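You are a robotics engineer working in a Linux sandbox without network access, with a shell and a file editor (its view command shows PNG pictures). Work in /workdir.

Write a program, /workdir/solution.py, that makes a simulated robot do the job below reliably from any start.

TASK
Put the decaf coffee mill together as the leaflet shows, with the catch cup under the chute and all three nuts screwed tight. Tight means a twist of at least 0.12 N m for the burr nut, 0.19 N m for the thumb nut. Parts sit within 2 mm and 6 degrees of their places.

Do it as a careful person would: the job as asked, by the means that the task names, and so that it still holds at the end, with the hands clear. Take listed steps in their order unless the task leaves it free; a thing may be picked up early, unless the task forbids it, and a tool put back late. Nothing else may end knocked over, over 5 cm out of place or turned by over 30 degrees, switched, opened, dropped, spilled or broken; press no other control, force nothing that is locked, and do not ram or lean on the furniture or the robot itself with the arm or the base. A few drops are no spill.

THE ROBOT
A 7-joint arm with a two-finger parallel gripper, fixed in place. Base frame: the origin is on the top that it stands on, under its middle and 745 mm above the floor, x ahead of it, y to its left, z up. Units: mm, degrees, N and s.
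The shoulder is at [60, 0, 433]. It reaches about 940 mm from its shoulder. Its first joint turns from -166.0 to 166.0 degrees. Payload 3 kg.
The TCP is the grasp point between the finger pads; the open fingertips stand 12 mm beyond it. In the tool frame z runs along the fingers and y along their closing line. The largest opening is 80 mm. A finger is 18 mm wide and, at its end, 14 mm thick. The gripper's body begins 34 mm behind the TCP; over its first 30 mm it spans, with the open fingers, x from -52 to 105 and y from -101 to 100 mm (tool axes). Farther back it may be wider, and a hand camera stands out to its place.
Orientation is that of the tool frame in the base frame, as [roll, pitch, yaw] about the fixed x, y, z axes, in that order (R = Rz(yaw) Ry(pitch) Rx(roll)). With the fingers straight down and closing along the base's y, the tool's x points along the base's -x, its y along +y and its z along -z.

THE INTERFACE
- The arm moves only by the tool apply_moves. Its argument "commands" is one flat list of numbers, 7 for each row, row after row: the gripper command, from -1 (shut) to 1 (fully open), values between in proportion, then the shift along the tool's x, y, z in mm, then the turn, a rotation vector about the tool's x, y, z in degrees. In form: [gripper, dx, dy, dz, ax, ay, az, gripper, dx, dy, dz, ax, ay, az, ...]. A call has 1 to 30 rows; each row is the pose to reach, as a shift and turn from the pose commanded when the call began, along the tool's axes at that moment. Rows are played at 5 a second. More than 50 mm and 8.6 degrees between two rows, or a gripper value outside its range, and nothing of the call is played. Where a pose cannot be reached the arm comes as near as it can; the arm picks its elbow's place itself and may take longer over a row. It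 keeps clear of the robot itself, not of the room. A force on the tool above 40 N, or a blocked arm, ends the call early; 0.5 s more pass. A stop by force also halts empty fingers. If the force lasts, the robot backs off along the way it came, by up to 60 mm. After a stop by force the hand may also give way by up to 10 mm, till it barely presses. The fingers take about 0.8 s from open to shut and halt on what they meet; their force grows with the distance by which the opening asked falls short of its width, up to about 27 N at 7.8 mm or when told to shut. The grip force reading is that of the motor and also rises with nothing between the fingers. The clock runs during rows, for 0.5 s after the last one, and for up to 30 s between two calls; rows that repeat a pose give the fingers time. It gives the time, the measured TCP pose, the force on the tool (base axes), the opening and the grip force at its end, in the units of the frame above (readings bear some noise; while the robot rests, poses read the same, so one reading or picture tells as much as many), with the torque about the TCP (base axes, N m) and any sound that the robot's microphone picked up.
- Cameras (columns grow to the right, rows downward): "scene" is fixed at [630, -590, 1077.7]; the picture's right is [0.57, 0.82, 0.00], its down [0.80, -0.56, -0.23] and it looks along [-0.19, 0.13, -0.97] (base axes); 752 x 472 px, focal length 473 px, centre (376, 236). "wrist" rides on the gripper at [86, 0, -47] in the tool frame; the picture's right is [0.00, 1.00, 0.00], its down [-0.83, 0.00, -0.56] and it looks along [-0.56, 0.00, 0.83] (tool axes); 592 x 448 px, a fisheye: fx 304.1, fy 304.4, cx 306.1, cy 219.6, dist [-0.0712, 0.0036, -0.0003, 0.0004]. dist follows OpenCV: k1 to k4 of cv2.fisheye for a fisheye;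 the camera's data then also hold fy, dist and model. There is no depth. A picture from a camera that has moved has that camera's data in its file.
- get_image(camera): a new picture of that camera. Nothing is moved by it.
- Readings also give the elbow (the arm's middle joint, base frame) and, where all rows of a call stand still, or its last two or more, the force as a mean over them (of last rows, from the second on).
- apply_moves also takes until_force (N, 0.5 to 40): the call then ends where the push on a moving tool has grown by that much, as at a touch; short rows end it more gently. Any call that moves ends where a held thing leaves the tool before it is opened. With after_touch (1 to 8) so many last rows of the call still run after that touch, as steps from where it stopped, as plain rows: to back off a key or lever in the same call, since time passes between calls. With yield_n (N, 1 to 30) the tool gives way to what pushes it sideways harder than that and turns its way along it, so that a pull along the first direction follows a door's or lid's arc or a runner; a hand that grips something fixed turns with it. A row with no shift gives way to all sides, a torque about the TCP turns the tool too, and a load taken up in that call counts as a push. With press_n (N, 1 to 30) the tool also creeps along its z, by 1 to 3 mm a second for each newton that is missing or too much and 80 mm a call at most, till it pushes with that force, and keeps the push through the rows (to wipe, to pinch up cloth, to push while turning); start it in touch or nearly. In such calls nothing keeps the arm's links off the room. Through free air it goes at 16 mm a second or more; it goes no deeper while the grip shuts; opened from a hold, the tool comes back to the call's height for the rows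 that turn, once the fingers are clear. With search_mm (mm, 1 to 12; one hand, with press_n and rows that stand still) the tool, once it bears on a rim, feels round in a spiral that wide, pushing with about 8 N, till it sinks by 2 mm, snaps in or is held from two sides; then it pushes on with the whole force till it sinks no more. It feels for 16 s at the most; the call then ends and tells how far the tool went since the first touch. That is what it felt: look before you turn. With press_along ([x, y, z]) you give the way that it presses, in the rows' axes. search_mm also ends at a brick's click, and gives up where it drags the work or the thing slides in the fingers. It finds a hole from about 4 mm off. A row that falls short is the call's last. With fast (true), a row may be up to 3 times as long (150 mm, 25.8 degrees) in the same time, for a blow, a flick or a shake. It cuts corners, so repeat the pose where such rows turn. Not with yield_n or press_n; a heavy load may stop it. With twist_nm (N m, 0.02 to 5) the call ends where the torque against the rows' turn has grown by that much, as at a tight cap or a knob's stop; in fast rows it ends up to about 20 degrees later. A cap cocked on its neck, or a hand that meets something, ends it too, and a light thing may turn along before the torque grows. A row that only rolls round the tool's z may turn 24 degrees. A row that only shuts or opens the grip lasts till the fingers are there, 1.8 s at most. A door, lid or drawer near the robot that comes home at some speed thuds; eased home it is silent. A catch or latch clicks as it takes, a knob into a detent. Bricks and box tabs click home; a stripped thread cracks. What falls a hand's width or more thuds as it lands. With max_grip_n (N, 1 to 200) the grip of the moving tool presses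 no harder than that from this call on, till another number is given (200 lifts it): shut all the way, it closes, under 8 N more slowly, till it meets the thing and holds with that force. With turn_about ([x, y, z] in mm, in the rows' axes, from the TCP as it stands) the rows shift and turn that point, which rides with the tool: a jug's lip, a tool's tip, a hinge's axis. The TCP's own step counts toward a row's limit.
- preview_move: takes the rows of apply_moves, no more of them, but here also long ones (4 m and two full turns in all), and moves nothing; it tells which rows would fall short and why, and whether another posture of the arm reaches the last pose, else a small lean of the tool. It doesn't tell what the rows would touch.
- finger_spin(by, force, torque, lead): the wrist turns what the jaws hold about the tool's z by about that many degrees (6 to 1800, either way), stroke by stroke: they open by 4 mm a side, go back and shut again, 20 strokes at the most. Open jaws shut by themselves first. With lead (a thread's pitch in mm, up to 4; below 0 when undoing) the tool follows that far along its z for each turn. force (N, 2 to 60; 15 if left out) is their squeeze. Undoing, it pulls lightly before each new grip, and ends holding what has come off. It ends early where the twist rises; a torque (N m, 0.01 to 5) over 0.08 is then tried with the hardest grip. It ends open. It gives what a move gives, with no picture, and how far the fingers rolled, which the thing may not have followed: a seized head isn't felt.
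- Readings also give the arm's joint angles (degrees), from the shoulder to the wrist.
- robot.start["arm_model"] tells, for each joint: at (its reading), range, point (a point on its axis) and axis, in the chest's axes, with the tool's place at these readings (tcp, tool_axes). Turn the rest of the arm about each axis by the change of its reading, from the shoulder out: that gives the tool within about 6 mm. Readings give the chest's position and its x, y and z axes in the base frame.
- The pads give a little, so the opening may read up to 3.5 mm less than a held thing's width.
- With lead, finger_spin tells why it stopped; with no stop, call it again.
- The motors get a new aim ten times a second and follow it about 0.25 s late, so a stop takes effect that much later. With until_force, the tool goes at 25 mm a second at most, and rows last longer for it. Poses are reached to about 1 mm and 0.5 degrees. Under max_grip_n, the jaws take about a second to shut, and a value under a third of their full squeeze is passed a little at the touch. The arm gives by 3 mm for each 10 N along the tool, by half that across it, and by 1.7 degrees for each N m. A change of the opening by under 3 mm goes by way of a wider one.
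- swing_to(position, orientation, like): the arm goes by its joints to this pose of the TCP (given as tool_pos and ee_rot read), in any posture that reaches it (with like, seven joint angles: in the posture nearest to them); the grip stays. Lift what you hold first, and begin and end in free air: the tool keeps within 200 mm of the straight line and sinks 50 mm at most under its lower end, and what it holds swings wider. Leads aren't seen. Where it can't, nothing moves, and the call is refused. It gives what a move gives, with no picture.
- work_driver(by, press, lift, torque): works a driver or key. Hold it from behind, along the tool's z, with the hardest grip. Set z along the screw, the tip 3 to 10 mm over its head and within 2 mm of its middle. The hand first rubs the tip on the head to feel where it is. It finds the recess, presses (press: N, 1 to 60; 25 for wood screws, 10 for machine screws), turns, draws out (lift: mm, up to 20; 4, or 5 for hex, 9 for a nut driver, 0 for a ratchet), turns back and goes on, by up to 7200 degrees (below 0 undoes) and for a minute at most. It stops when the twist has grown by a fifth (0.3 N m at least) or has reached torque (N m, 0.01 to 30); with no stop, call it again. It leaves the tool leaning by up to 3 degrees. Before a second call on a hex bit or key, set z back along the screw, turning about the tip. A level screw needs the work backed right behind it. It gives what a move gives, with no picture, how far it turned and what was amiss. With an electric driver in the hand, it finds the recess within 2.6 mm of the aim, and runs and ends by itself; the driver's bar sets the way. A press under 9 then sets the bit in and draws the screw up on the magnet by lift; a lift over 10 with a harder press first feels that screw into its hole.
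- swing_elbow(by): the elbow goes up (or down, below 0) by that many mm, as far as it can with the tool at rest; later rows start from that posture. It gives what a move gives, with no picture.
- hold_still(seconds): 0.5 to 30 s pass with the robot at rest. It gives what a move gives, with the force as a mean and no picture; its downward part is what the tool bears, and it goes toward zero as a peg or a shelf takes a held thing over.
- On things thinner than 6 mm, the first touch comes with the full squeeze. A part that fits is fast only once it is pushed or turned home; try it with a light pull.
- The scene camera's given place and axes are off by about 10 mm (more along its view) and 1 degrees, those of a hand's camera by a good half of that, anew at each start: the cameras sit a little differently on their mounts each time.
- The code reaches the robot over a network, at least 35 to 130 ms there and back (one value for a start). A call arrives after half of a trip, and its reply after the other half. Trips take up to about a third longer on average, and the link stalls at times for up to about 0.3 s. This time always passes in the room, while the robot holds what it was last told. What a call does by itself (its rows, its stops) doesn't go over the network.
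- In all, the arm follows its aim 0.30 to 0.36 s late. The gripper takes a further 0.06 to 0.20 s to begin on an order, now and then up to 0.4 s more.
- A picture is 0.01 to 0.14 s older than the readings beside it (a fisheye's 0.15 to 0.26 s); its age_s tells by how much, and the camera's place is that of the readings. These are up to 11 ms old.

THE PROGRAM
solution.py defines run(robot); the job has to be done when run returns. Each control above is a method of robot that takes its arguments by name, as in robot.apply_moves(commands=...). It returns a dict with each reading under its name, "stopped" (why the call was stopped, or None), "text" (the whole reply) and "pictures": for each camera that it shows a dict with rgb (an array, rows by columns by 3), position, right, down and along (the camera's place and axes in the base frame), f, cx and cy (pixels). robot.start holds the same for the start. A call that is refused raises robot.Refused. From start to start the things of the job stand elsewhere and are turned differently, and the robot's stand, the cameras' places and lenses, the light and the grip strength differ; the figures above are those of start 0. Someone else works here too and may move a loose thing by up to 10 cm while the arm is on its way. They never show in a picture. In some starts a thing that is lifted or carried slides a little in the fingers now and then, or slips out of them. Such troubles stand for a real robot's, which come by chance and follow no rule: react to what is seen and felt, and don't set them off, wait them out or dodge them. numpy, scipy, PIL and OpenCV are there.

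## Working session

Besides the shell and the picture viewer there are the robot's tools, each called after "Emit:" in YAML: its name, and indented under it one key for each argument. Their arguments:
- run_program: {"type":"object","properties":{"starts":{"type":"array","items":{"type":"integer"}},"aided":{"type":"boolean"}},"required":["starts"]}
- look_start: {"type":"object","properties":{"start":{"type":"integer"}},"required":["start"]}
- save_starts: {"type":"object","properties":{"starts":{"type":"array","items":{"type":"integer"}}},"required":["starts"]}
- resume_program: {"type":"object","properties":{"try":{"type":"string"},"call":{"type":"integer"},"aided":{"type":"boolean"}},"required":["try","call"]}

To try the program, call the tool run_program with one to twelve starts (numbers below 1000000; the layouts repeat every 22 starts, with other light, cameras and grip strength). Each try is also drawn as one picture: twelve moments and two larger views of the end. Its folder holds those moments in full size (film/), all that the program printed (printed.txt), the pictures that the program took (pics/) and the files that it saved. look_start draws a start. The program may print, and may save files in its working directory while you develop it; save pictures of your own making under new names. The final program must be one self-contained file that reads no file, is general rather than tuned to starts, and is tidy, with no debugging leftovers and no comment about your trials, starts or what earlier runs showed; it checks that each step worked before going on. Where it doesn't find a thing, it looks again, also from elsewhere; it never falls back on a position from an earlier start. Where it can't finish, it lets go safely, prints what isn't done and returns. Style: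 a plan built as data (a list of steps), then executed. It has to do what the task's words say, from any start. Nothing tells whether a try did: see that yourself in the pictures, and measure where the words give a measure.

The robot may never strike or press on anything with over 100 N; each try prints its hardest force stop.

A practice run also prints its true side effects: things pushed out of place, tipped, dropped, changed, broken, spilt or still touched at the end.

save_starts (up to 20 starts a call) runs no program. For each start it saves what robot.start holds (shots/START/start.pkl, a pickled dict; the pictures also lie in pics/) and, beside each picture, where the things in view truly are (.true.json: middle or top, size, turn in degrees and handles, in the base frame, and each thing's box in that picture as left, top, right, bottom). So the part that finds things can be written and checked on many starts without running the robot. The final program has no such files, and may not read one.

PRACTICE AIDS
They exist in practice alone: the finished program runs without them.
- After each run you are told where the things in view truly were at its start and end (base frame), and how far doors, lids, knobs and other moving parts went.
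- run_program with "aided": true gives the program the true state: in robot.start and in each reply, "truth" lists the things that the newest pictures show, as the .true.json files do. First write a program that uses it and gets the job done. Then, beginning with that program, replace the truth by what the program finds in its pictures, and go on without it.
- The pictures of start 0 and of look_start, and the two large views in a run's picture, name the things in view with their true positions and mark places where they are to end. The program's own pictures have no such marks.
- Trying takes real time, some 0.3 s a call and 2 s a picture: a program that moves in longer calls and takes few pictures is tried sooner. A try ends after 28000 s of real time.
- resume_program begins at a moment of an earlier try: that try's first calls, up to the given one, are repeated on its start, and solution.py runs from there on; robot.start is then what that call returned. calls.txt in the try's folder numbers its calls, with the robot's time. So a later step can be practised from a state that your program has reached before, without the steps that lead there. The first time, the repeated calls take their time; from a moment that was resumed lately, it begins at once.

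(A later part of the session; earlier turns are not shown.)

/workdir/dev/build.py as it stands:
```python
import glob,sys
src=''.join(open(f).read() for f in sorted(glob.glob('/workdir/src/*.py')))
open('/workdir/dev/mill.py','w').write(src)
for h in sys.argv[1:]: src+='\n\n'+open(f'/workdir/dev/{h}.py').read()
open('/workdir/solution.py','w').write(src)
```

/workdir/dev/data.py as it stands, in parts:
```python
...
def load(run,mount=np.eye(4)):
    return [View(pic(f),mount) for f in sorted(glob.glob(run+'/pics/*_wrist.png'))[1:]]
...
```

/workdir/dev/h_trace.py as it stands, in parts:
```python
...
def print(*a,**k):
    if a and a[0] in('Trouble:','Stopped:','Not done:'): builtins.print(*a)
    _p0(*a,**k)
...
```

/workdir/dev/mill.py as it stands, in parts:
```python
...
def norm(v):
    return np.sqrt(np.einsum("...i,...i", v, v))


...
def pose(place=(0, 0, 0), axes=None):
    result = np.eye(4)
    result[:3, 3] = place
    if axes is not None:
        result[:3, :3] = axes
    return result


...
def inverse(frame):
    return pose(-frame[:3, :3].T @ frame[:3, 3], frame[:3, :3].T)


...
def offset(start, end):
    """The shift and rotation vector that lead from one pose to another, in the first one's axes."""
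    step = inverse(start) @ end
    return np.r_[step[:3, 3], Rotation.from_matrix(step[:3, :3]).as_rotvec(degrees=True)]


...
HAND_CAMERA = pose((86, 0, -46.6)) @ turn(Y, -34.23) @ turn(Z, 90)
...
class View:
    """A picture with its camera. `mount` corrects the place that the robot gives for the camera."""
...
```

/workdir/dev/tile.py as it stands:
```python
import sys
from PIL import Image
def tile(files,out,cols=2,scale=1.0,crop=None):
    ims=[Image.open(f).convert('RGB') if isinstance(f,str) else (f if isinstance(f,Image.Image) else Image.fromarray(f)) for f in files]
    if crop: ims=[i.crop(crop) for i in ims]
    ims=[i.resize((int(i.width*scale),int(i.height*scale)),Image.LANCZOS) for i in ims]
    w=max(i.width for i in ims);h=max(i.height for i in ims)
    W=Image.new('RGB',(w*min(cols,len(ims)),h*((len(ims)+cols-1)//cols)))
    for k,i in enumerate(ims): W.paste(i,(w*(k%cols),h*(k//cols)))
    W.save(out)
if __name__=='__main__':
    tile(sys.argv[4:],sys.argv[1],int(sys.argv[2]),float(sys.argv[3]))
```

```bash
cd /workdir && cat > dev/h_x4.py <<'E'
def run(robot):
    print(robot.start['text'][:900])
    r=robot.get_image(camera='wrist'); print(r['tool_pos'], View(r['pictures']['wrist']).tool[:3,3], [(t['centre'],t['tilt']) for t in r.get('truth') or [] if 'thumb' in t['name']])
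E
python3 dev/build.py h_x4
```

```text
(no output)
```

Emit:
resume_program:
  try: "029_start124"
  call: 1391
  aided: true

```text
start 124: the program crashed; ended at 2780 s after 1 calls; force stops 0; side effects: none; picture: runs/039_start124/film.png
truly, at the start (base frame, mm): catch cup middle [404.0, -744.0, 43.0], turned 161.0 degrees; sweeper wheel middle [408.0, -537.0, 20.0], turned 144.0 degrees; cone burr middle [217.0, -732.0, 22.0], turned -81.0 degrees; burr chamber middle [301.0, -683.0, 28.0], turned -109.0 degrees; ring burr middle [175.0, -660.0, 23.0], turned 115.0 degrees; bridge plate middle [185.0, -260.0, 28.0], turned 90.0 degrees; spring middle [370.0, -262.0, 35.0], turned 63.0 degrees; spring middle [249.0, -54.0, 23.0], turned -56.0 degrees; hopper middle [263.0, -296.0, 52.0], turned 94.0 degrees; hopper lid middle [399.0, -115.0, 28.0], turned 44.0 degrees; burr nut middle [428.0, -379.0, 8.0], turned -144.0 degrees; thumb nut middle [357.0, -379.0, 19.0], turned -133.0 degrees; thumb nut middle [90.0, -298.0, 7.0], turned -22.0 degrees; mill base middle [226.0, -425.0, 100.0], turned 90.0 degrees; blue parts board middle [265.0, -425.0, 14.0], turned 90.0 degrees
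truly, at the end (base frame, mm): catch cup middle [268.0, -425.0, 58.0], turned 26.0 degrees; cone burr middle [195.0, -425.0, 152.0], turned -156.0 degrees; burr chamber middle [212.0, -425.0, 136.0], turned 89.0 degrees; ring burr middle [194.0, -425.0, 155.0], turned 100.0 degrees; bridge plate middle [196.0, -425.0, 170.0], turned 90.0 degrees; hopper middle [307.0, -166.0, 52.0], turned -11.0 degrees; hopper lid middle [399.0, -115.0, 28.0], turned 44.0 degrees; burr nut middle [195.0, -425.0, 170.0], turned 147.0 degrees; thumb nut middle [206.0, -662.0, 19.0], turned 51.0 degrees; mill base middle [226.0, -425.0, 100.0], turned 90.0 degrees; blue parts board middle [265.0, -425.0, 14.0], turned 90.0 degrees; coffee mill leaflet middle [-47.0, -698.0, 133.0], turned 101.0 degrees
time_s: 2779.5
tool_pos: [201.4, -659.0, 38.5]
ee_rot: [180.0, 0.1, 150.0]
contact_force: [0.0, 0.4, 0.5]
mean force: [-0.15, -0.1, 0.06]
wrist_torque: [0.01, 0.0, 0.04]
gripper_width: 0.0
gripper_force: 17.2
joint angles: [-77.4, 58.5, -0.5, 89.6, 1.0, 31.8, -48.5]
elbow: [125.2, -301.1, 526.0]
joints allow a turn about the tool's z of: [190.0, -190.0]
chest position: [0.0, 0.1, 433.1]
chest axes: [[1.0, 0.0, 0.0], [0.0, 1.0, 0.0], [0.0, 0.0, 1.0]]
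Traceback (most recent call last):
  File "solution.py", line 2280, in run
    r=robot.get_image(camera='wrist'); print(r['tool_pos'], View(r['pictures']['wrist']).tool[:3,3], [(t['centre'],t['tilt']) for t in r.get('truth') or [] if 'thumb' in t['name']])
                                             ~^^^^^^^^^^^^
KeyError: 'tool_pos'
```

Emit:
save_starts:
  starts: [124,110,111,112,113,114,115,116,117,118,119,120,121,122,123,125,126,127,128,129]

```text
shots/124: start.pkl, pics/000_scene.true.json, pics/000_wrist.true.json
shots/110: start.pkl, pics/000_scene.true.json, pics/000_wrist.true.json
shots/111: start.pkl, pics/000_scene.true.json, pics/000_wrist.true.json
shots/112: start.pkl, pics/000_scene.true.json, pics/000_wrist.true.json
shots/113: start.pkl, pics/000_scene.true.json, pics/000_wrist.true.json
shots/114: start.pkl, pics/000_scene.true.json, pics/000_wrist.true.json
shots/115: start.pkl, pics/000_scene.true.json, pics/000_wrist.true.json
shots/116: start.pkl, pics/000_scene.true.json, pics/000_wrist.true.json
shots/117: start.pkl, pics/000_scene.true.json, pics/000_wrist.true.json
shots/118: start.pkl, pics/000_scene.true.json, pics/000_wrist.true.json
shots/119: start.pkl, pics/000_scene.true.json, pics/000_wrist.true.json
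shots/120: start.pkl, pics/000_scene.true.json, pics/000_wrist.true.json
shots/121: start.pkl, pics/000_scene.true.json, pics/000_wrist.true.json
shots/122: start.pkl, pics/000_scene.true.json, pics/000_wrist.true.json
shots/123: start.pkl, pics/000_scene.true.json, pics/000_wrist.true.json
shots/125: start.pkl, pics/000_scene.true.json, pics/000_wrist.true.json
shots/126: start.pkl, pics/000_scene.true.json, pics/000_wrist.true.json
shots/127: start.pkl, pics/000_scene.true.json, pics/000_wrist.true.json
shots/128: start.pkl, pics/000_scene.true.json, pics/000_wrist.true.json
shots/129: start.pkl, pics/000_scene.true.json, pics/000_wrist.true.json
```

```bash
cd /workdir && cat > dev/c1.py <<'E'
import sys
sys.path.insert(0,'dev')
from data import *
for d in sorted(glob.glob('shots/*'),key=lambda d:int(d.split('/')[1])):
    if int(d.split('/')[1])<int(sys.argv[1]): continue
    s=pickle.load(open(d+'/start.pkl','rb')); p=s['pictures']['wrist']
    T=pose(s['tool_pos'],Rotation.from_euler('xyz',s['ee_rot'],degrees=True).as_matrix())
    A=np.array([p["right"],p["down"],p["along"]],float).T
    G=pose(p["position"],Rotation.from_matrix(A).as_matrix())
    print(d,offset(T,G@inverse(HAND_CAMERA)).round(1),p['f'],p['cx'],p['rgb'].shape[:2])
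E
python3 dev/c1.py 0
```

```text
shots/0 [-0.3  0.4 -0.1  0.   0.1  0. ] 304.1 306.1 (448, 592)
shots/1 [-0.7 -0.3 -0.1  0.   0.1 -0. ] 304.1 306.1 (448, 592)
shots/2 [-0.3 -0.4  0.1  0.  -0.  -0.1] 304.1 306.1 (448, 592)
shots/3 [-0.1 -0.3 -0.2  0.  -0.   0. ] 304.1 306.1 (448, 592)
shots/4 [ 0.3 -0.3 -0.2 -0.  -0.  -0.1] 304.1 306.1 (448, 592)
shots/5 [ 0.2 -0.1 -0.4 -0.  -0.1  0. ] 304.1 306.1 (448, 592)
shots/6 [-0.6 -0.4  0.1  0.   0.1  0. ] 304.1 306.1 (448, 592)
shots/7 [ 1.1 -0.5  0.4  0.  -0.1 -0. ] 304.1 306.1 (448, 592)
shots/8 [ 0.3  0.2  0.3 -0.  -0.1 -0. ] 304.1 306.1 (448, 592)
shots/9 [-0.4  0.5 -0.   0.   0.1  0. ] 304.1 306.1 (448, 592)
shots/10 [-0.7  0.6  0.1 -0.1 -0.  -0. ] 304.1 306.1 (448, 592)
shots/11 [ 0.2  0.3 -0.3  0.   0.1 -0.1] 304.1 306.1 (448, 592)
shots/12 [-0.4 -0.3 -0.2 -0.1  0.  -0. ] 304.1 306.1 (448, 592)
shots/13 [ 0.   0.5 -0.1 -0.   0.1  0.1] 304.1 306.1 (448, 592)
shots/14 [-0.8 -0.1 -0.1 -0.  -0.1 -0.1] 304.1 306.1 (448, 592)
shots/15 [-0.4 -0.5  0.2  0.   0.1  0.1] 304.1 306.1 (448, 592)
shots/16 [-0.5 -0.   0.2  0.   0.1 -0. ] 304.1 306.1 (448, 592)
shots/17 [-0.4 -0.5  0.1  0.  -0.  -0. ] 304.1 306.1 (448, 592)
shots/18 [ 1.  -0.1  0.6 -0.   0.1 -0. ] 304.1 306.1 (448, 592)
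shots/19 [-0.6  0.7  0.1 -0.1 -0.  -0.1] 304.1 306.1 (448, 592)
shots/20 [ 0.3  0.4 -0.2  0.1 -0.  -0.1] 304.1 306.1 (448, 592)
shots/21 [ 1.  -0.7  0.8  0.1 -0.1  0. ] 304.1 306.1 (448, 592)
shots/110 [ 0.  -0.1 -0.3  0.1  0.   0.1] 304.1 306.1 (448, 592)
shots/111 [ 0.2 -0.4 -0.1  0.   0.   0.1] 304.1 306.1 (448, 592)
shots/112 [-0.1 -0.5 -0.5 -0.1  0.   0. ] 304.1 306.1 (448, 592)
shots/113 [ 0.5  0.5 -0.1 -0.1 -0.   0. ] 304.1 306.1 (448, 592)
shots/114 [ 0.2  0.3 -0.1  0.   0.  -0. ] 304.1 306.1 (448, 592)
shots/115 [-0.7  0.2 -0.1 -0.  -0.  -0.1] 304.1 306.1 (448, 592)
shots/116 [-0.9  0.5  0.  -0.1 -0.1 -0. ] 304.1 306.1 (448, 592)
shots/117 [ 0.1  0.6 -0.   0.   0.1 -0.1] 304.1 306.1 (448, 592)
shots/118 [ 0.5  0.2 -0.2  0.   0.1 -0.1] 304.1 306.1 (448, 592)
shots/119 [ 0.3 -0.3 -0.2  0.   0.  -0. ] 304.1 306.1 (448, 592)
shots/120 [-0.4  0.4 -0.3  0.1 -0.  -0.1] 304.1 306.1 (448, 592)
shots/121 [ 0.3  0.7 -0.5  0.1  0.  -0.1] 304.1 306.1 (448, 592)
shots/122 [ 0.1  0.5 -0.4 -0.1  0.1  0. ] 304.1 306.1 (448, 592)
shots/123 [-0.2  0.4 -0.   0.   0.1  0.1] 304.1 306.1 (448, 592)
shots/124 [-5.3  0.4  6.5 -0.1 -0.1 -0. ] 304.1 306.1 (448, 592)
shots/125 [ 0.1 -0.   0.1 -0.1  0.   0.1] 304.1 306.1 (448, 592)
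shots/126 [ 0.2 -0.1 -0.1  0.   0.  -0.1] 304.1 306.1 (448, 592)
shots/127 [-0.7  0.2  0.2 -0.1  0.1  0. ] 304.1 306.1 (448, 592)
shots/128 [-0.3 -0.7 -0.1 -0.   0.   0.1] 304.1 306.1 (448, 592)
shots/129 [-0.6  0.4 -0.4  0.  -0.  -0. ] 304.1 306.1 (448, 592)
```

Emit:
save_starts:
  starts: [1000,1001,1002,1003,1004,1005,1006,1007,1008,1009,1010,1011,1012,1013,1014,1015,1016,1017,1018,1019]

```text
shots/1000: start.pkl, pics/000_scene.true.json, pics/000_wrist.true.json
shots/1001: start.pkl, pics/000_scene.true.json, pics/000_wrist.true.json
shots/1002: start.pkl, pics/000_scene.true.json, pics/000_wrist.true.json
shots/1003: start.pkl, pics/000_scene.true.json, pics/000_wrist.true.json
shots/1004: start.pkl, pics/000_scene.true.json, pics/000_wrist.true.json
shots/1005: start.pkl, pics/000_scene.true.json, pics/000_wrist.true.json
shots/1006: start.pkl, pics/000_scene.true.json, pics/000_wrist.true.json
shots/1007: start.pkl, pics/000_scene.true.json, pics/000_wrist.true.json
shots/1008: start.pkl, pics/000_scene.true.json, pics/000_wrist.true.json
shots/1009: start.pkl, pics/000_scene.true.json, pics/000_wrist.true.json
shots/1010: start.pkl, pics/000_scene.true.json, pics/000_wrist.true.json
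shots/1011: start.pkl, pics/000_scene.true.json, pics/000_wrist.true.json
shots/1012: start.pkl, pics/000_scene.true.json, pics/000_wrist.true.json
shots/1013: start.pkl, pics/000_scene.true.json, pics/000_wrist.true.json
shots/1014: start.pkl, pics/000_scene.true.json, pics/000_wrist.true.json
shots/1015: start.pkl, pics/000_scene.true.json, pics/000_wrist.true.json
shots/1016: start.pkl, pics/000_scene.true.json, pics/000_wrist.true.json
shots/1017: start.pkl, pics/000_scene.true.json, pics/000_wrist.true.json
shots/1018: start.pkl, pics/000_scene.true.json, pics/000_wrist.true.json
shots/1019: start.pkl, pics/000_scene.true.json, pics/000_wrist.true.json
```

Emit:
save_starts:
  starts: [50020,50021,50022,50023,50024,50025,50026,50027,50028,50029,50030,50031,50032,50033,50034,50035,50036,50037,50038,50039]

```text
shots/50020: start.pkl, pics/000_scene.true.json, pics/000_wrist.true.json
shots/50021: start.pkl, pics/000_scene.true.json, pics/000_wrist.true.json
shots/50022: start.pkl, pics/000_scene.true.json, pics/000_wrist.true.json
shots/50023: start.pkl, pics/000_scene.true.json, pics/000_wrist.true.json
shots/50024: start.pkl, pics/000_scene.true.json, pics/000_wrist.true.json
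shots/50025: start.pkl, pics/000_scene.true.json, pics/000_wrist.true.json
shots/50026: start.pkl, pics/000_scene.true.json, pics/000_wrist.true.json
shots/50027: start.pkl, pics/000_scene.true.json, pics/000_wrist.true.json
shots/50028: start.pkl, pics/000_scene.true.json, pics/000_wrist.true.json
shots/50029: start.pkl, pics/000_scene.true.json, pics/000_wrist.true.json
shots/50030: start.pkl, pics/000_scene.true.json, pics/000_wrist.true.json
shots/50031: start.pkl, pics/000_scene.true.json, pics/000_wrist.true.json
shots/50032: start.pkl, pics/000_scene.true.json, pics/000_wrist.true.json
shots/50033: start.pkl, pics/000_scene.true.json, pics/000_wrist.true.json
shots/50034: start.pkl, pics/000_scene.true.json, pics/000_wrist.true.json
shots/50035: start.pkl, pics/000_scene.true.json, pics/000_wrist.true.json
shots/50036: start.pkl, pics/000_scene.true.json, pics/000_wrist.true.json
shots/50037: start.pkl, pics/000_scene.true.json, pics/000_wrist.true.json
shots/50038: start.pkl, pics/000_scene.true.json, pics/000_wrist.true.json
shots/50039: start.pkl, pics/000_scene.true.json, pics/000_wrist.true.json
```

Emit:
save_starts:
  starts: [900040,900041,900042,900043,900044,900045,900046,900047,900048,900049,900050,900051,900052,900053,900054,900055,900056,900057,900058,900059]

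```text
shots/900040: start.pkl, pics/000_scene.true.json, pics/000_wrist.true.json
shots/900041: start.pkl, pics/000_scene.true.json, pics/000_wrist.true.json
shots/900042: start.pkl, pics/000_scene.true.json, pics/000_wrist.true.json
shots/900043: start.pkl, pics/000_scene.true.json, pics/000_wrist.true.json
shots/900044: start.pkl, pics/000_scene.true.json, pics/000_wrist.true.json
shots/900045: start.pkl, pics/000_scene.true.json, pics/000_wrist.true.json
shots/900046: start.pkl, pics/000_scene.true.json, pics/000_wrist.true.json
shots/900047: start.pkl, pics/000_scene.true.json, pics/000_wrist.true.json
shots/900048: start.pkl, pics/000_scene.true.json, pics/000_wrist.true.json
shots/900049: start.pkl, pics/000_scene.true.json, pics/000_wrist.true.json
shots/900050: start.pkl, pics/000_scene.true.json, pics/000_wrist.true.json
shots/900051: start.pkl, pics/000_scene.true.json, pics/000_wrist.true.json
shots/900052: start.pkl, pics/000_scene.true.json, pics/000_wrist.true.json
shots/900053: start.pkl, pics/000_scene.true.json, pics/000_wrist.true.json
shots/900054: start.pkl, pics/000_scene.true.json, pics/000_wrist.true.json
shots/900055: start.pkl, pics/000_scene.true.json, pics/000_wrist.true.json
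shots/900056: start.pkl, pics/000_scene.true.json, pics/000_wrist.true.json
shots/900057: start.pkl, pics/000_scene.true.json, pics/000_wrist.true.json
shots/900058: start.pkl, pics/000_scene.true.json, pics/000_wrist.true.json
shots/900059: start.pkl, pics/000_scene.true.json, pics/000_wrist.true.json
```

```bash
cd /workdir && cat > dev/c1.py <<'E'
import sys
sys.path.insert(0,'dev')
from data import *
O=[];S=set()
for d in sorted(glob.glob('shots/*'),key=lambda d:int(d.split('/')[1])):
    s=pickle.load(open(d+'/start.pkl','rb')); p=s['pictures']['wrist']
    T=pose(s['tool_pos'],Rotation.from_euler('xyz',s['ee_rot'],degrees=True).as_matrix())
    A=np.array([p["right"],p["down"],p["along"]],float).T
    G=pose(p["position"],Rotation.from_matrix(A).as_matrix())
    o=offset(T@HAND_CAMERA,G); O.append(o)
    if norm(o)>1.4: print(d,o.round(1))
    S.add((p['f'],p['cx'],tuple(p['dist']),p['rgb'].shape,tuple(np.round(np.array(s['chest position'])/3)),round(s['gripper_width']),tuple(s['pictures']),tuple(s['pictures']['scene'].keys())))
print(len(O),np.median(np.abs(O),axis=0));print(S)
E
python3 dev/c1.py
```

```text
shots/21 [-0.6 -1.4  0.1 -0.1 -0.1 -0. ]
shots/124 [ 0.3  0.6  8.4 -0.1  0.1  0. ]
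102 [0.4  0.3  0.23 0.04 0.04 0.04]
{(304.1, 306.1, (np.float64(-0.0712), np.float64(0.0036), np.float64(-0.0003), np.float64(0.0004)), (448, 592, 3), (np.float64(-0.0), np.float64(0.0), np.float64(144.0)), 81, ('scene', 'wrist'), ('position', 'right', 'down', 'along', 'f', 'cx', 'cy', 'age_s', 'rgb')), (304.1, 306.1, (np.float64(-0.0712), np.float64(0.0036), np.float64(-0.0003), np.float64(0.0004)), (448, 592, 3), (np.float64(0.0), np.float64(0.0), np.float64(144.0)), 80, ('scene', 'wrist'), ('position', 'right', 'down', 'along', 'f', 'cx', 'cy', 'age_s', 'rgb'))}
```

```bash
cd /workdir && cat dev/ed.py dev/mill.py; grep -n "View(" src/*.py; grep -n "\.hull" src/*.py | cut -c1-150; sed -n 1,17p src/d_sight.py; grep -n "^def calibrate" -A28 src/d_sight.py; grep -n "^def " -A1 src/a_geometry.py | grep -v "^--" | cut -d: -f2- | cut -c1-130
```

```text
def sub(f,a,b,n=1):
    f='/workdir/src/'+f+'.py' if '/' not in f else f
    s=open(f).read(); assert s.count(a)==n,(f,s.count(a),a[:60]); open(f,'w').write(s.replace(a,b))
"""Puts the decaf coffee mill together.

Every thing has a small geometric model. Its outline is fitted to the hand camera's pictures to
tell where it lies, on the table or in the fingers; the same models keep the arm clear of things.
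Lengths are in mm; a pose is a 4 x 4 matrix.
"""
import contextlib
import functools
import itertools
from dataclasses import dataclass

import cv2
import numpy as np
from scipy import ndimage
from scipy.sparse.csgraph import dijkstra
from scipy.spatial import ConvexHull, KDTree
from scipy.spatial.transform import Rotation

X, Y, Z = np.eye(3)


def first(results):
    """The first of the results that is not None, if any."""
    return next((result for result in results if result is not None), None)


# ---------------------------------------------------------------------------------------------
# Geometry
# ---------------------------------------------------------------------------------------------

def norm(v):
    return np.sqrt(np.einsum("...i,...i", v, v))


def unit(v):
    return np.asarray(v, float) / np.maximum(norm(v), 1e-12)[..., None]


def angle_between(a, b):
    return np.degrees(np.arccos(np.clip(np.sum(unit(a) * unit(b), axis=-1), -1, 1)))


def heading(degrees):
    a = np.radians(degrees)
    return np.stack([np.cos(a), np.sin(a), 0 * a], axis=-1)


def bearing(v):
    return np.degrees(np.arctan2(v[1], v[0]))


def pose(place=(0, 0, 0), axes=None):
    result = np.eye(4)
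    result[:3, 3] = place
    if axes is not None:
        result[:3, :3] = axes
    return result


def turn(axis, degrees=1.0):
    return pose(axes=Rotation.from_rotvec(np.multiply(axis, degrees), degrees=True).as_matrix())


def motions(turns, pivots, shifts):
    """Many motions at once: each a turn (a rotation vector in degrees) about a pivot, then a shift."""
    rotation = Rotation.from_rotvec(turns, degrees=True)
    result = np.tile(np.eye(4), (len(turns), 1, 1))
    result[:, :3, :3], result[:, :3, 3] = rotation.as_matrix(), pivots + shifts - rotation.apply(pivots)
    return result


def inverse(frame):
    return pose(-frame[:3, :3].T @ frame[:3, 3], frame[:3, :3].T)


def carry(frame, points):
    return np.asarray(points) @ frame[:3, :3].T + frame[:3, 3]


def into(frame, points):
    return (np.asarray(points) - frame[:3, 3]) @ frame[:3, :3]


def nudge(six):
    """The pose given by a shift and a rotation vector in degrees."""
    return pose(six[:3]) @ turn(six[3:])


def offset(start, end):
    """The shift and rotation vector that lead from one pose to another, in the first one's axes."""
    step = inverse(start) @ end
    return np.r_[step[:3, 3], Rotation.from_matrix(step[:3, :3]).as_rotvec(degrees=True)]


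def aligning(a, b):
    """The shortest turn that takes direction a to direction b."""
    axis = np.cross(a, b)
    if norm(axis) < 1e-9:
        axis = np.cross(a, X if abs(a[0]) < 0.9 else Y)
    return turn(unit(axis), angle_between(a, b))


def spaced(length, step):
    count = max(int(round(length / step)), 1)
    return (np.arange(count) + 0.5) / count


def around(half, step):
    return np.arange(-round(half / step), round(half / step) + 1) * step


def lattice(*ranges):
    """All points with the given x, y and z."""
    return np.stack(np.meshgrid(*ranges, indexing="ij"), axis=-1).astype(float)


class Round:
    """A solid of revolution about z. Its profile of (radius, height) runs anticlockwise."""

    def __init__(self, profile, at=(0, 0, 0), frame=None):
        self.frame = pose(at) if frame is None else frame
        self.start = np.array(profile, float)
        self.run = np.roll(self.start, -1, axis=0) - self.start
        self.radius = self.start[:, 0].max()
        self.low, self.high = self.start[:, 1].min(), self.start[:, 1].max()
        self.middle = carry(self.frame, [0, 0, (self.low + self.high) / 2])
        self.reach = np.hypot(self.radius, (self.high - self.low) / 2)

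    def edges(self, eye, step):
        """Points and directions along the rims and along the flanks' silhouettes."""
        eye = into(self.frame, eye)
        points, along = [], []
        for (r, z), (dr, dz) in zip(self.start, self.run):
            if r > 0:
                out = heading(360 * spaced(max(2 * np.pi * r, 8 * step), step))
                points.append(r * out + z * Z)
                along.append(np.cross(Z, out))
            if dz > 0 and r + dr / 2 > 0:
                cosine = (r + dr / dz * (eye[2] - z)) / max(norm(eye[:2]), 1e-6)
                if abs(cosine) < 0.98:
                    for side in (-1, 1):
                        out = heading(bearing(eye) + side * np.degrees(np.arccos(cosine)))
                        line = dr * out + dz * Z
                        share = spaced(norm(line), step)[:, None]
                        points.append(r * out + z * Z + share * line)
                        along.append(np.tile(unit(line), (len(share), 1)))
        return carry(self.frame, np.vstack(points)), np.vstack(along) @ self.frame[:3, :3].T

    def hit(self, eye, rays):
        """How many of its own lengths each ray from the eye runs before it meets the solid."""
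        eye, rays = into(self.frame, eye), rays @ self.frame[:3, :3]
        (r, z), (dr, dz) = self.start.T[..., None], self.run.T[..., None]
        flat = dz == 0
        slope = dr / np.where(flat, 1, dz)
        r0, r1 = r + slope * (eye[2] - z), slope * rays[:, 2]
        aa, ab, bb = np.sum(rays[:, :2] ** 2, axis=1), rays[:, :2] @ eye[:2], eye[:2] @ eye[:2]
        a, b, c = aa - r1 * r1, ab - r0 * r1, bb - r0 * r0
        with np.errstate(all="ignore"):
            root = np.sqrt(b * b - a * c)
            t = np.where(flat, (z - eye[2]) / rays[:, 2], np.stack([-b - root, -b + root]) / a)
            share = np.where(flat, (np.sqrt(aa * t * t + 2 * ab * t + bb) - r) / dr,
                             (eye[2] + t * rays[:, 2] - z) / dz)
            return np.where((share >= 0) & (share <= 1) & (t > 0), t, np.inf).min(axis=(0, 1))

    def distance(self, points):
        """Distance from the surface, below zero inside."""
        local = into(self.frame, points)
        r = norm(local[:, :2]) - self.start[:, :1]
        z = local[:, 2] - self.start[:, 1:]
        dr, dz = self.run.T[..., None]
        share = np.clip((r * dr + z * dz) / (dr * dr + dz * dz), 0, 1)
        skin = self.start[:, 0] + self.run[:, 0] / 2 > 0
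        gap = np.hypot(r - share * dr, z - share * dz)[skin].min(axis=0)
        crossings = ((z >= 0) != (z >= dz)) & ((r * dz - z * dr) * dz < 0)
        return np.where(crossings.sum(axis=0) % 2, -gap, gap)


def cylinder(radius, low, high, at=(0, 0, 0), frame=None):
    return Round([(0, low), (radius, low), (radius, high), (0, high)], at, frame)


def tube(inner, outer, low, high, at=(0, 0, 0)):
    return Round([(inner, low), (outer, low), (outer, high), (inner, high)], at)


class Box:
    """A block between two corners, with round holes (x, y, radius) along z."""

    def __init__(self, low, high, frame=np.eye(4), holes=()):
        self.frame = frame @ pose(np.add(low, high) / 2)
        self.half = np.abs(np.subtract(high, low)) / 2
        self.middle, self.reach, self.holes = self.frame[:3, 3], norm(self.half), holes

    def edges(self, eye, step):
        points, along = [], []
        for k, a, b in itertools.product(range(3), (-1, 1), (-1, 1)):
            share = 2 * spaced(2 * self.half[k], step)[:, None] - 1
            points.append((np.roll([0, a, b], k) + share * np.roll(X, k)) * self.half)
            along.append(np.tile(np.roll(X, k), (len(share), 1)))
        for x, y, r in self.holes:
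            out = heading(360 * spaced(max(2 * np.pi * r, 8 * step), step))
            points.append(r * out + (x, y, self.half[2]))
            along.append(np.cross(Z, out))
        return carry(self.frame, np.vstack(points)), np.vstack(along) @ self.frame[:3, :3].T

    def hit(self, eye, rays):
        eye, rays = into(self.frame, eye), rays @ self.frame[:3, :3] + 1e-12
        a, b = (-self.half - eye) / rays, (self.half - eye) / rays
        enter, leave = np.minimum(a, b).max(axis=1), np.maximum(a, b).min(axis=1)
        return np.where((enter < leave) & (enter > 0), enter, np.inf)

    def distance(self, points):
        local = into(self.frame, points)
        gap = np.abs(local) - self.half
        gap = norm(np.maximum(gap, 0)) + np.minimum(gap.max(axis=1), 0)
        for x, y, r in self.holes:
            gap = np.maximum(gap, r - norm(local[:, :2] - (x, y)))
        return gap


class Hollow(Box):
    """All that lies outside a block."""

    def distance(self, points):
        return np.min(self.half - np.abs(into(self.frame, points)), axis=1)


class Prism(Box):
    """A convex profile of (y, z), anticlockwise, drawn out along x."""

    def __init__(self, profile, half_width):
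        super().__init__((-half_width, *np.min(profile, axis=0)), (half_width, *np.max(profile, axis=0)))
        corners = np.insert(profile, 0, 0, axis=1) - self.middle
        runs, side = np.roll(corners, -1, axis=0) - corners, half_width * X
        self.normals = np.vstack([unit(np.cross(runs, X)), X, -X])
        self.levels = np.sum(self.normals * np.vstack([corners, side, -side]), axis=1)
        self.lines = [*zip(corners - side, runs), *zip(corners + side, runs), *((c - side, 2 * side) for c in corners)]

    def edges(self, eye, step):
        points, along = zip(*[(start + share * run, unit(run)) for start, run in self.lines
                              for share in spaced(norm(run), step)])
        return carry(self.frame, points), np.array(along)

    def hit(self, eye, rays):
        rate = rays @ self.normals.T + 1e-12
        t = (self.levels - self.normals @ into(self.frame, eye)) / rate
        enter, leave = np.where(rate < 0, t, -np.inf).max(axis=1), np.where(rate > 0, t, np.inf).min(axis=1)
        return np.where((enter < leave) & (enter > 0), enter, np.inf)

    def distance(self, points):
        beyond = into(self.frame, points) @ self.normals.T - self.levels
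        return np.maximum(super().distance(points), beyond.max(axis=1))


class Coil(Round):
    """A right-handed coil of wire, wound closer at its ends."""

    def __init__(self, radius, wire, height, turns):
        super().__init__([(radius - wire, 0), (radius + wire, 0), (radius + wire, height), (radius - wire, height)])
        self.wire, self.turns = wire, turns

    def edges(self, eye, step):
        radius = self.radius - self.wire
        share = spaced(2 * np.pi * radius * self.turns, 1.5 * step)
        out = heading(360 * self.turns * share)
        core = radius * out + np.interp(share, (0, 0.13, 0.87, 1), (0.012, 0.07, 0.915, 0.975))[:, None] * self.high * Z
        along = unit(2 * np.pi * radius * np.cross(Z, out) + self.high / self.turns * Z)
        aside = self.wire * unit(np.cross(along, core - eye))
        return np.vstack([core - aside, core + aside]), np.vstack([along, along])

    def hit(self, eye, rays):
        return super().hit(eye, rays) + 5 * self.wire / norm(rays)


def hidden(solids, eye, points):
    """Which points the solids hide from the eye."""
    rays = points - eye
    share = np.min([solid.hit(eye, rays) for solid in solids], axis=0)
    return (1 - share) * norm(rays) > 0.4


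def outline(solids, eye, step):
    """The edges of the solids that the eye sees: points and directions."""
    points, along = map(np.vstack, zip(*[solid.edges(eye, step) for solid in solids]))
    seen = ~hidden(solids, eye, points)
    return points[seen], along[seen]


def skin(solids, step):
    """Points all over the solids' surfaces."""
    points = []
    for solid in solids:
        if isinstance(solid, Box):
            grid = lattice(*[np.linspace(-1, 1, int(2 * half / step) + 2) for half in solid.half])
            local = grid[np.abs(grid).max(axis=-1) == 1] * solid.half
        else:
            local = np.vstack([r * heading(360 * spaced(2 * np.pi * r + 3 * step, step)) + z * Z
                               for start, run in zip(solid.start, solid.run)
                               for r, z in np.linspace(start, start + run, int(norm(run) / step) + 1, False)])
        points.append(carry(solid.frame, local))
    return np.vstack(points)


# ---------------------------------------------------------------------------------------------
# Models of the things
# ---------------------------------------------------------------------------------------------

# The mill's frame: the origin is on the table under the shaft, x runs along the board, and the
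# cup stands toward -y.
BOARD_TOP, BASE_TOP, DECK_TOP, BOSS_TOP, SHAFT_TOP, POST_TOP = 12, 24, 120, 125, 176, 187
POST_X, CUP_Y = 44, -72
BOARD_MIDDLE, BOARD_HALF = np.array([0, -70, 0]), np.array([349.5, 149.5, 0])
WORKSPACE = [(-700, -600, 0), (650, 400, 2000)]        # beyond it and the robot's own plate, walls may stand


def stud(x, top):
    return Round([(0, DECK_TOP), (4, DECK_TOP), (3.9, top - 1.7), (2.9, top), (0, top)], (x, 0, 0))


BOARD = [Box(BOARD_MIDDLE - BOARD_HALF, BOARD_MIDDLE + BOARD_HALF + BOARD_TOP * Z)]
PEGS = [cylinder(radius, BOARD_TOP, top, (x, y, 0)) for x, y, radius, top in (
    (-125, 0, 3.5, 19), (-125, -70, 3.5, 24), (-125, -140, 3.5, 19), (125, -75, 3.5, 27),
    (185, -75, 3.5, 27), (125, -145, 3.5, 19), (185, -145, 3.5, 19), (285, 10, 12.5, 20))]
RESTS = [Box((x - 4, -15, BOARD_TOP), (x + 4, 35, 24)) for x in (135, 195)]
MILL = [
    Box((-59.7, -111.5, BOARD_TOP), (59.7, 49.7, BASE_TOP)),
    tube(27, 30.6, BASE_TOP, 27.2, (0, CUP_Y, 0)),
    cylinder(37.9, BASE_TOP, 112.5),
    Box((-57.4, -35.5, 112.5), (57.4, 35.5, DECK_TOP - 0.6)),
    cylinder(22.7, DECK_TOP, BOSS_TOP - 0.3),
    stud(0, SHAFT_TOP), stud(-POST_X, POST_TOP), stud(POST_X, POST_TOP),
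    Box((11, -35.7, DECK_TOP), (16, -30.7, 129)), Box((-16, -35.7, DECK_TOP), (-11, -30.7, 129)),
]
SWITCH = [cylinder(7.5, 36, 42, frame=pose(73 * Z) @ turn(Y, 90))]
LEAFLET = [Box((-210, 0, 0), (210, 303, -3), pose((0, -96, 3)) @ turn(X, 60))]
LEAFLET_STAND = [Prism([(-99, 0), (100, 0), (56, 269)], 211)]
ROBOT_PLATE = [Box((-187, -130.5, 67.5), (147.5, 216, 102)), cylinder(105, 0, 67.5)]
ROBOT_MAST = Round([(0, 100), (45, 100), (45, 125), (25, 130), (25, 1200), (0, 1200)], (-158, 172, 0))
ROBOT_TRUNK = [Round([(0, 100), (73, 100), (62, 240), (62, 480), (0, 480)], (60, 0, 0)), ROBOT_MAST,
               Box((-100, -97, 100), (90, 97, 130))]

# In the tool's frame.
HAND_CAMERA = pose((86, 0, -46.6)) @ turn(Y, -34.23) @ turn(Z, 90)
HAND_BODY = [
    Box((-18, -100, -34), (18, 100, -96)),
    *(Box((0, -99, 0), (18, 99, -58), turn(Z, side) @ pose(-39 * Z) @ turn(Y, -6.5)) for side in (0, 180)),
    Box((-29, -40, -72), (29, 40, -104)), Box((-12, -104, -70), (12, -40, -126)), Box((-52, -17, -46), (-24, 17, -84)),
    Box((-15, -14, -3), (15, 14, -29), HAND_CAMERA), Box((0, -6, -6), (66, 6, 6), pose((28, 0, -92)) @ turn(Y, -26)),
< truncated lines 352-2082 >
...ng(frame[:3, 2], Z) @ frame
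            goal = pose(place + step.thread * Z, upright[:3, :3])
            if self.let_down(goal @ inverse(held), step.entry - step.seat[2] - step.thread):
                break
            arm.rise(put.way[-1, 2, 3] - arm.aim[2, 3])
        else:
            raise Trouble(f"the {name} does not go down to its seat")
        try:
            workplace.load, self.finder.last_seen = None, goal[:3, 3]
            if step.twist:
                self.screw(step, np.r_[place[:2], put.way[0, 2, 3]])
            else:
                arm.grip(put.opening)
        finally:
            arm.rise(put.way[-1, 2, 3] - arm.aim[2, 3])
        if step.twist:
            workplace.follow_mill()

    def let_down(self, goal, depth):
        """Lowers the tool to the goal, feeling for the way where the part bears on a rim. Tells
        whether it got there with the part."""
        arm = self.arm
        arm.line(pose((depth + 3) * Z) @ goal, 4, until_force=self.TOUCH)
        for feel in (True, True, False):
            arm.line(pose((goal[2, 3] - 4 - arm.aim[2, 3]) * Z) @ arm.aim, 2, until_force=self.TOUCH)
            if arm.tool[2, 3] - goal[2, 3] < 2.2 or not self.holding():
                return self.holding()
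            if feel:
                arm.press_down(self.PUSH, search_mm=4)
                arm.rise(0.3 * max(arm.force[2], 0))
        return False

    def screw(self, step, place):
        """Runs the nut most of the way down, and goes on stroke by stroke with the tool at that place.
        Where the nut withstands more than its twist, it is turned on as far as the pads can turn it."""
        for _ in range(2):
            self.arm.spin(180 * (step.thread / self.PITCH - 1.7), self.PITCH, step.twist + self.TWIST_RESERVE)
            if self.arm.stopped:
                raise Trouble(f"the {step.kind.name} jams on its thread")
        withstood = 0
        for _ in range(14):
            if self.stroke(place, step.twist + self.TWIST_RESERVE):
                self.stroke(place, self.MOST_TWIST)
                withstood += 1
                if withstood == 2:
                    return
        raise Trouble(f"the {step.kind.name} does not get tight")

    def stroke(self, place, twist):
        """Turns the nut between the open fingers by a quarter. Tells whether it withstood the twist."""
        arm, opening = self.arm, self.arm.asked
        upright = aligning(arm.aim[:3, 2], -Z) @ arm.aim
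        arm.line(pose(place, upright[:3, :3]) @ turn(Z, np.clip(-90 - arm.joints[6], -150, 150)))
        arm.grip(0)
        arm.follow([arm.aim @ turn(Z, angle) for angle in range(3, 91, 3)], twist_nm=twist)
        withstood = "torque grew" in arm.stopped
        arm.grip(opening)
        return withstood

    def unscrew(self):
        """Undoes the nut in the fingers until it comes off."""
        width = self.arm.opening
        for _ in range(5):
            self.arm.spin(-900, -self.PITCH, 0.5)
            if self.arm.opening < width + 2:
                break
        self.arm.grip(0, self.SQUEEZE)

    def sits(self, part, step, slack=0):
        miss = part.middle - self.seat(step).middle
        return norm(miss[:2]) < step.play + slack and abs(miss[2]) < 2 + slack and part.tilt < 4 + slack

    def look_at_seat(self, step, views):
        """The step's part as it sits at or over its seat, or None. In doubt, it looks from more sides."""
        workplace, seat = self.workplace, self.seat(step)
        shifts = np.arange(-2, step.entry - step.seat[2] + 3, 0.5)[:, None] * Z
        for last in (False, True):
            if last:
                workplace.loose.append(seat.moved(pose(shifts[-1])))
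                views = views + workplace.look_round(seat.middle, 160, 3, 40, workplace.screens())
                workplace.loose.pop()
            scores = edge_score(views, seat, shifts, screens=workplace.screens()) - norm(shifts) / 500
            seen = seat.moved(pose(shifts[scores.argmax()])).fitted(
                views, screens=workplace.screens(), stiffness=(100, 100, 3, 30, 30, 3))
            if seen.score > 0.55 and (last or self.sits(seen, step)):
                return seen
        return None

    def still_holds(self, step):
        """Looks whether the part of a finished step still sits at its place."""
        workplace, seat = self.workplace, self.seat(step)
        built = min(workplace.built, key=lambda part: norm(part.middle - seat.middle))
        views = workplace.look_round(seat.middle, 170, 2, 35, [built])
        workplace.built.remove(built)
        seen = self.look_at_seat(step, views + [workplace.view()] * (not views))
        sits = seen is not None and self.sits(seen, step, 0.8)
        (workplace.built if sits else workplace.loose).append(seat)
        return sits

    def set_down(self):
        """Sets the held part down at a roomy place on the board."""
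        workplace, arm, load = self.workplace, self.arm, self.workplace.load
        put = Planner(workplace, Part(load.kind, arm.tool @ load.frame)).parking()
        if put is None:
            raise Trouble(f"there is no room to set the {load.kind.name} down")
        workplace.tried.append(put.joints)
        workplace.travel(put.way[-1], put.joints)
        self.look_in_hand()
        arm.line(pose(15 * Z) @ put.way[0], 5, until_force=3)
        if not arm.stopped:
            arm.line(pose(-6 * Z) @ put.way[0], 1, until_force=3)
        self.let_go(put.opening)
        arm.line(put.way[-1], 5)

    def let_go(self, opening):
        workplace, arm = self.workplace, self.arm
        part = Part(workplace.load.kind, arm.tool @ workplace.load.frame)
        arm.grip(opening)
        workplace.load, self.finder.last_seen = None, part.middle
        workplace.loose.insert(0, part)

    def empty_hand(self):
        """Sets down what the hand still holds: on the board, or else where it came from or right below."""
        workplace, arm = self.workplace, self.arm
        for _ in range(3):
            arm.rest(1)
            if self.holding():
                with contextlib.suppress(Trouble):
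                    self.set_down()
        if self.holding():
            way = self.lift
            if norm(offset(arm.tool, way[-1])) > 5:
                way = np.array([pose(-down * Z) @ arm.aim for down in np.linspace(arm.aim[2, 3], 0, 30)])
            arm.follow(way[::-1], until_force=3)
            self.let_go(arm.opening + 8)
            self.back_out(way)
        elif workplace.load is not None:
            workplace.load, self.finder.last_seen = None, arm.tool[:3, 3]

    def withdraw(self):
        """Takes the hand clear of the work."""
        workplace = self.workplace
        if workplace.mill is not None:
            with contextlib.suppress(Trouble):
                self.empty_hand()
                workplace.look_at(carry(workplace.mill, (0, -40, 150)), 330, slant=30, but=workplace.screens())


# ---------------------------------------------------------------------------------------------
# The plan
# ---------------------------------------------------------------------------------------------

@dataclass
class Step:
    """One part to put on. Places and heights are in the mill's frame."""
    words: str
    kind: Kind
    seat: tuple          # where the middle of its underside belongs
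    entry: float         # the height from which its underside is let down slowly
    play: float = 2      # how far aside of its seat it may be seen
    thread: float = 0    # for a nut: how far it is screwed down
    twist: float = 0     # and how tight it has to be, in N m


PLAN = [
    Step("set the catch cup into its ring", CUP, (0, CUP_Y, 27), 30, play=1.3),
    Step("slide the sweeper wheel onto the shaft", SWEEPER, (0, 0, 126), SHAFT_TOP),
    Step("slide the cone burr onto the shaft", CONE, (0, 0, 142), SHAFT_TOP),
    Step("screw the burr nut onto the shaft", BURR_NUT, (0, 0, 162.2), SHAFT_TOP, thread=8, twist=0.12),
    Step("set the burr chamber on, its chute over the cup", CHAMBER, (0, 0, DECK_TOP), 178),
    Step("set the ring burr into the chamber", RING, (0, 0, 144), 178),
    Step("slide a spring onto the left post", SPRING, (-POST_X, 0, DECK_TOP), POST_TOP),
    Step("slide a spring onto the right post", SPRING, (POST_X, 0, DECK_TOP), POST_TOP),
    Step("slide the bridge plate onto both posts", PLATE, (0, 0, 166), POST_TOP),
    Step("screw a thumb nut onto the left post", THUMB_NUT, (-POST_X, 0, 174), POST_TOP, thread=8, twist=0.19),
    Step("screw a thumb nut onto the right post", THUMB_NUT, (POST_X, 0, 174), POST_TOP, thread=8, twist=0.19),
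    Step("set the hopper into the bridge plate", HOPPER, (0, 0, 167), 188),
    Step("put the lid on the hopper", LID, (0, 0, 239), 247),
]


def run(robot):
    assembler, to_do = Assembler(robot), list(PLAN)
    try:
        assembler.prepare(PLAN)
        for _ in range(2):
            while to_do:
                assembler.carry_out(to_do[0])
                print("Done:", to_do.pop(0).words)
            to_do = [step for step in PLAN if step.kind in (CUP, LID) and not assembler.still_holds(step)]
            if not to_do:
                break
    except Trouble as trouble:
        print("Stopped:", trouble)
    assembler.withdraw()
    for step in to_do:
        print("Not done:", step.words)
src/g_cell.py:180:        view = View(self.arm.picture(), self.mount, self.arm.opening)
src/g_cell.py:227:        overview = [View(picture) for picture in self.arm.robot.start["pictures"].values()]
src/g_cell.py:231:                overview += filter(None, [self.look_at(500 * heading(side), 450), View(self.arm.picture("scene"))])
src/c_parts.py:29:        self.hull = self.skin[ConvexHull(self.skin).vertices]
src/c_parts.py:30:        self.hull = self.hull if len(self.hull) > 8 else skin(self.solids, 7)
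src/e_find.py:91:        hull = carry(part.frame, part.kind.hull)
src/e_find.py:138:        hull = carry(part.frame, part.kind.hull)
src/h_grasp.py:93:        bottom = lowest(self.frames[:1], self.part.kind.hull)[0]
src/h_grasp.py:201:                frame = pose(-carry(frame, kind.middle) * (1, 1, 0) - lowest(frame[None], kind.hull) * Z) @ frame
src/h_grasp.py:274:        local = (carry(self.part.frame, self.part.kind.hull) - tools[:, None, :3, 3]) @ tools[:, :3, :3]
src/h_grasp.py:282:                       10 * self.distance(pose(1.5 * Z) @ pushed, self.part.kind.hull) + 11], axis=0)
src/h_grasp.py:320:            load = 5 * self.distance(tools @ held, self.part.kind.hull) + 3


# ---------------------------------------------------------------------------------------------
# Pictures, and fitting models to them
# ---------------------------------------------------------------------------------------------

def sample(image, pixels):
    """The image between its pixels."""
    flat = np.clip(pixels.reshape(len(pixels), -1, 2), -9999, 9999).astype(np.float32)
    values = cv2.remap(image, flat, None, cv2.INTER_LINEAR)
    return values.reshape(pixels.shape[:-1] + image.shape[2:])


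def redness(rgb):
    return np.log((rgb[..., 0] + 4.0) / (rgb[..., 2] + 4.0))


232:def calibrate(views, mill, mount):
233-    """Fits the mill's pose and the hand camera's mount together."""
234-    for span, search in ((6, 18), (5, 12), (4, 6), (3, 3), (2, 0), (2, 0), (1.5, 0), (1.5, 0)):
235-        rows = []
236-        for view, solids in itertools.product(views, (MILL, BOARD)):
237-            screens = [Body(MILL, mill), Body(ROBOT_PLATE)] if solids is BOARD else []
238-            points, slopes, misses, weights = edge_equations(view, Body(solids, mill), span, screens, 4, search)
239-            rows.append((np.hstack([motion_terms(mill, points, slopes)[:, [0, 1, 5]],
240-                                    -motion_terms(view.frame, points, slopes)]), misses, weights))
241-        terms, misses, weights = map(np.concatenate, zip(*rows))
242-        step = robust_step(terms, misses, weights, 0.25 * span, np.array([1, 1, 5, 5, 5, 5, 50, 50, 50]))
243-        mill, mount = mill @ pose((*step[:2], 0)) @ turn(Z, step[2]), mount @ nudge(step[3:])
244-        for view in views:
245-            view.remount(mount)
246-    return mill, mount
247-
248-
249-def find_board(views):
250-    """The pose of the blue board's middle, up to a half turn; None if too little of it shows."""
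251-    cell, half = 5, 1100
252-    ground = lattice(np.arange(-half, half + 1, cell), np.arange(-half, half + 1, cell), [BOARD_TOP])[:, :, 0]
253-    blue, seen = np.zeros((2, *ground.shape[:2]), np.float32)
254-    for view in views:
255-        weight = view.shows(ground) / view.grain(ground) ** 3
256-        blue += weight * (view.tint(ground) < -0.35)
257-        seen += weight
258-    evidence = np.where(seen > 0, np.minimum(2 * blue / (seen + 1e-9), 1) - 0.3, 0).astype(np.float32)
259-    length, depth = (2 * BOARD_HALF[:2] / cell).astype(int) | 1
260-    best, frame = 0.3, None
def first(results):
23-    """The first of the results that is not None, if any."""
def norm(v):
32-    return np.sqrt(np.einsum("...i,...i", v, v))
def unit(v):
36-    return np.asarray(v, float) / np.maximum(norm(v), 1e-12)[..., None]
def angle_between(a, b):
40-    return np.degrees(np.arccos(np.clip(np.sum(unit(a) * unit(b), axis=-1), -1, 1)))
def heading(degrees):
44-    a = np.radians(degrees)
def bearing(v):
49-    return np.degrees(np.arctan2(v[1], v[0]))
def pose(place=(0, 0, 0), axes=None):
53-    result = np.eye(4)
def turn(axis, degrees=1.0):
61-    return pose(axes=Rotation.from_rotvec(np.multiply(axis, degrees), degrees=True).as_matrix())
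def motions(turns, pivots, shifts):
 each a turn (a rotation vector in degrees) about a pivot, then a shift."""
def inverse(frame):
3, :3].T @ frame[:3, 3], frame[:3, :3].T)
def carry(frame, points):
3, :3].T + frame[:3, 3]
def into(frame, points):
3, 3]) @ frame[:3, :3]
def nudge(six):
85-    """The pose given by a shift and a rotation vector in degrees."""
def offset(start, end):
90-    """The shift and rotation vector that lead from one pose to another, in the first one's axes."""
def aligning(a, b):
96-    """The shortest turn that takes direction a to direction b."""
def spaced(length, step):
104-    count = max(int(round(length / step)), 1)
def around(half, step):
109-    return np.arange(-round(half / step), round(half / step) + 1) * step
def lattice(*ranges):
113-    """All points with the given x, y and z."""
def cylinder(radius, low, high, at=(0, 0, 0), frame=None):
179-    return Round([(0, low), (radius, low), (radius, high), (0, high)], at, frame)
def tube(inner, outer, low, high, at=(0, 0, 0)):
183-    return Round([(inner, low), (outer, low), (outer, high), (inner, high)], at)
def hidden(solids, eye, points):
276-    """Which points the solids hide from the eye."""
def outline(solids, eye, step):
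 points and directions."""
def skin(solids, step):
290-    """Points all over the solids' surfaces."""
```

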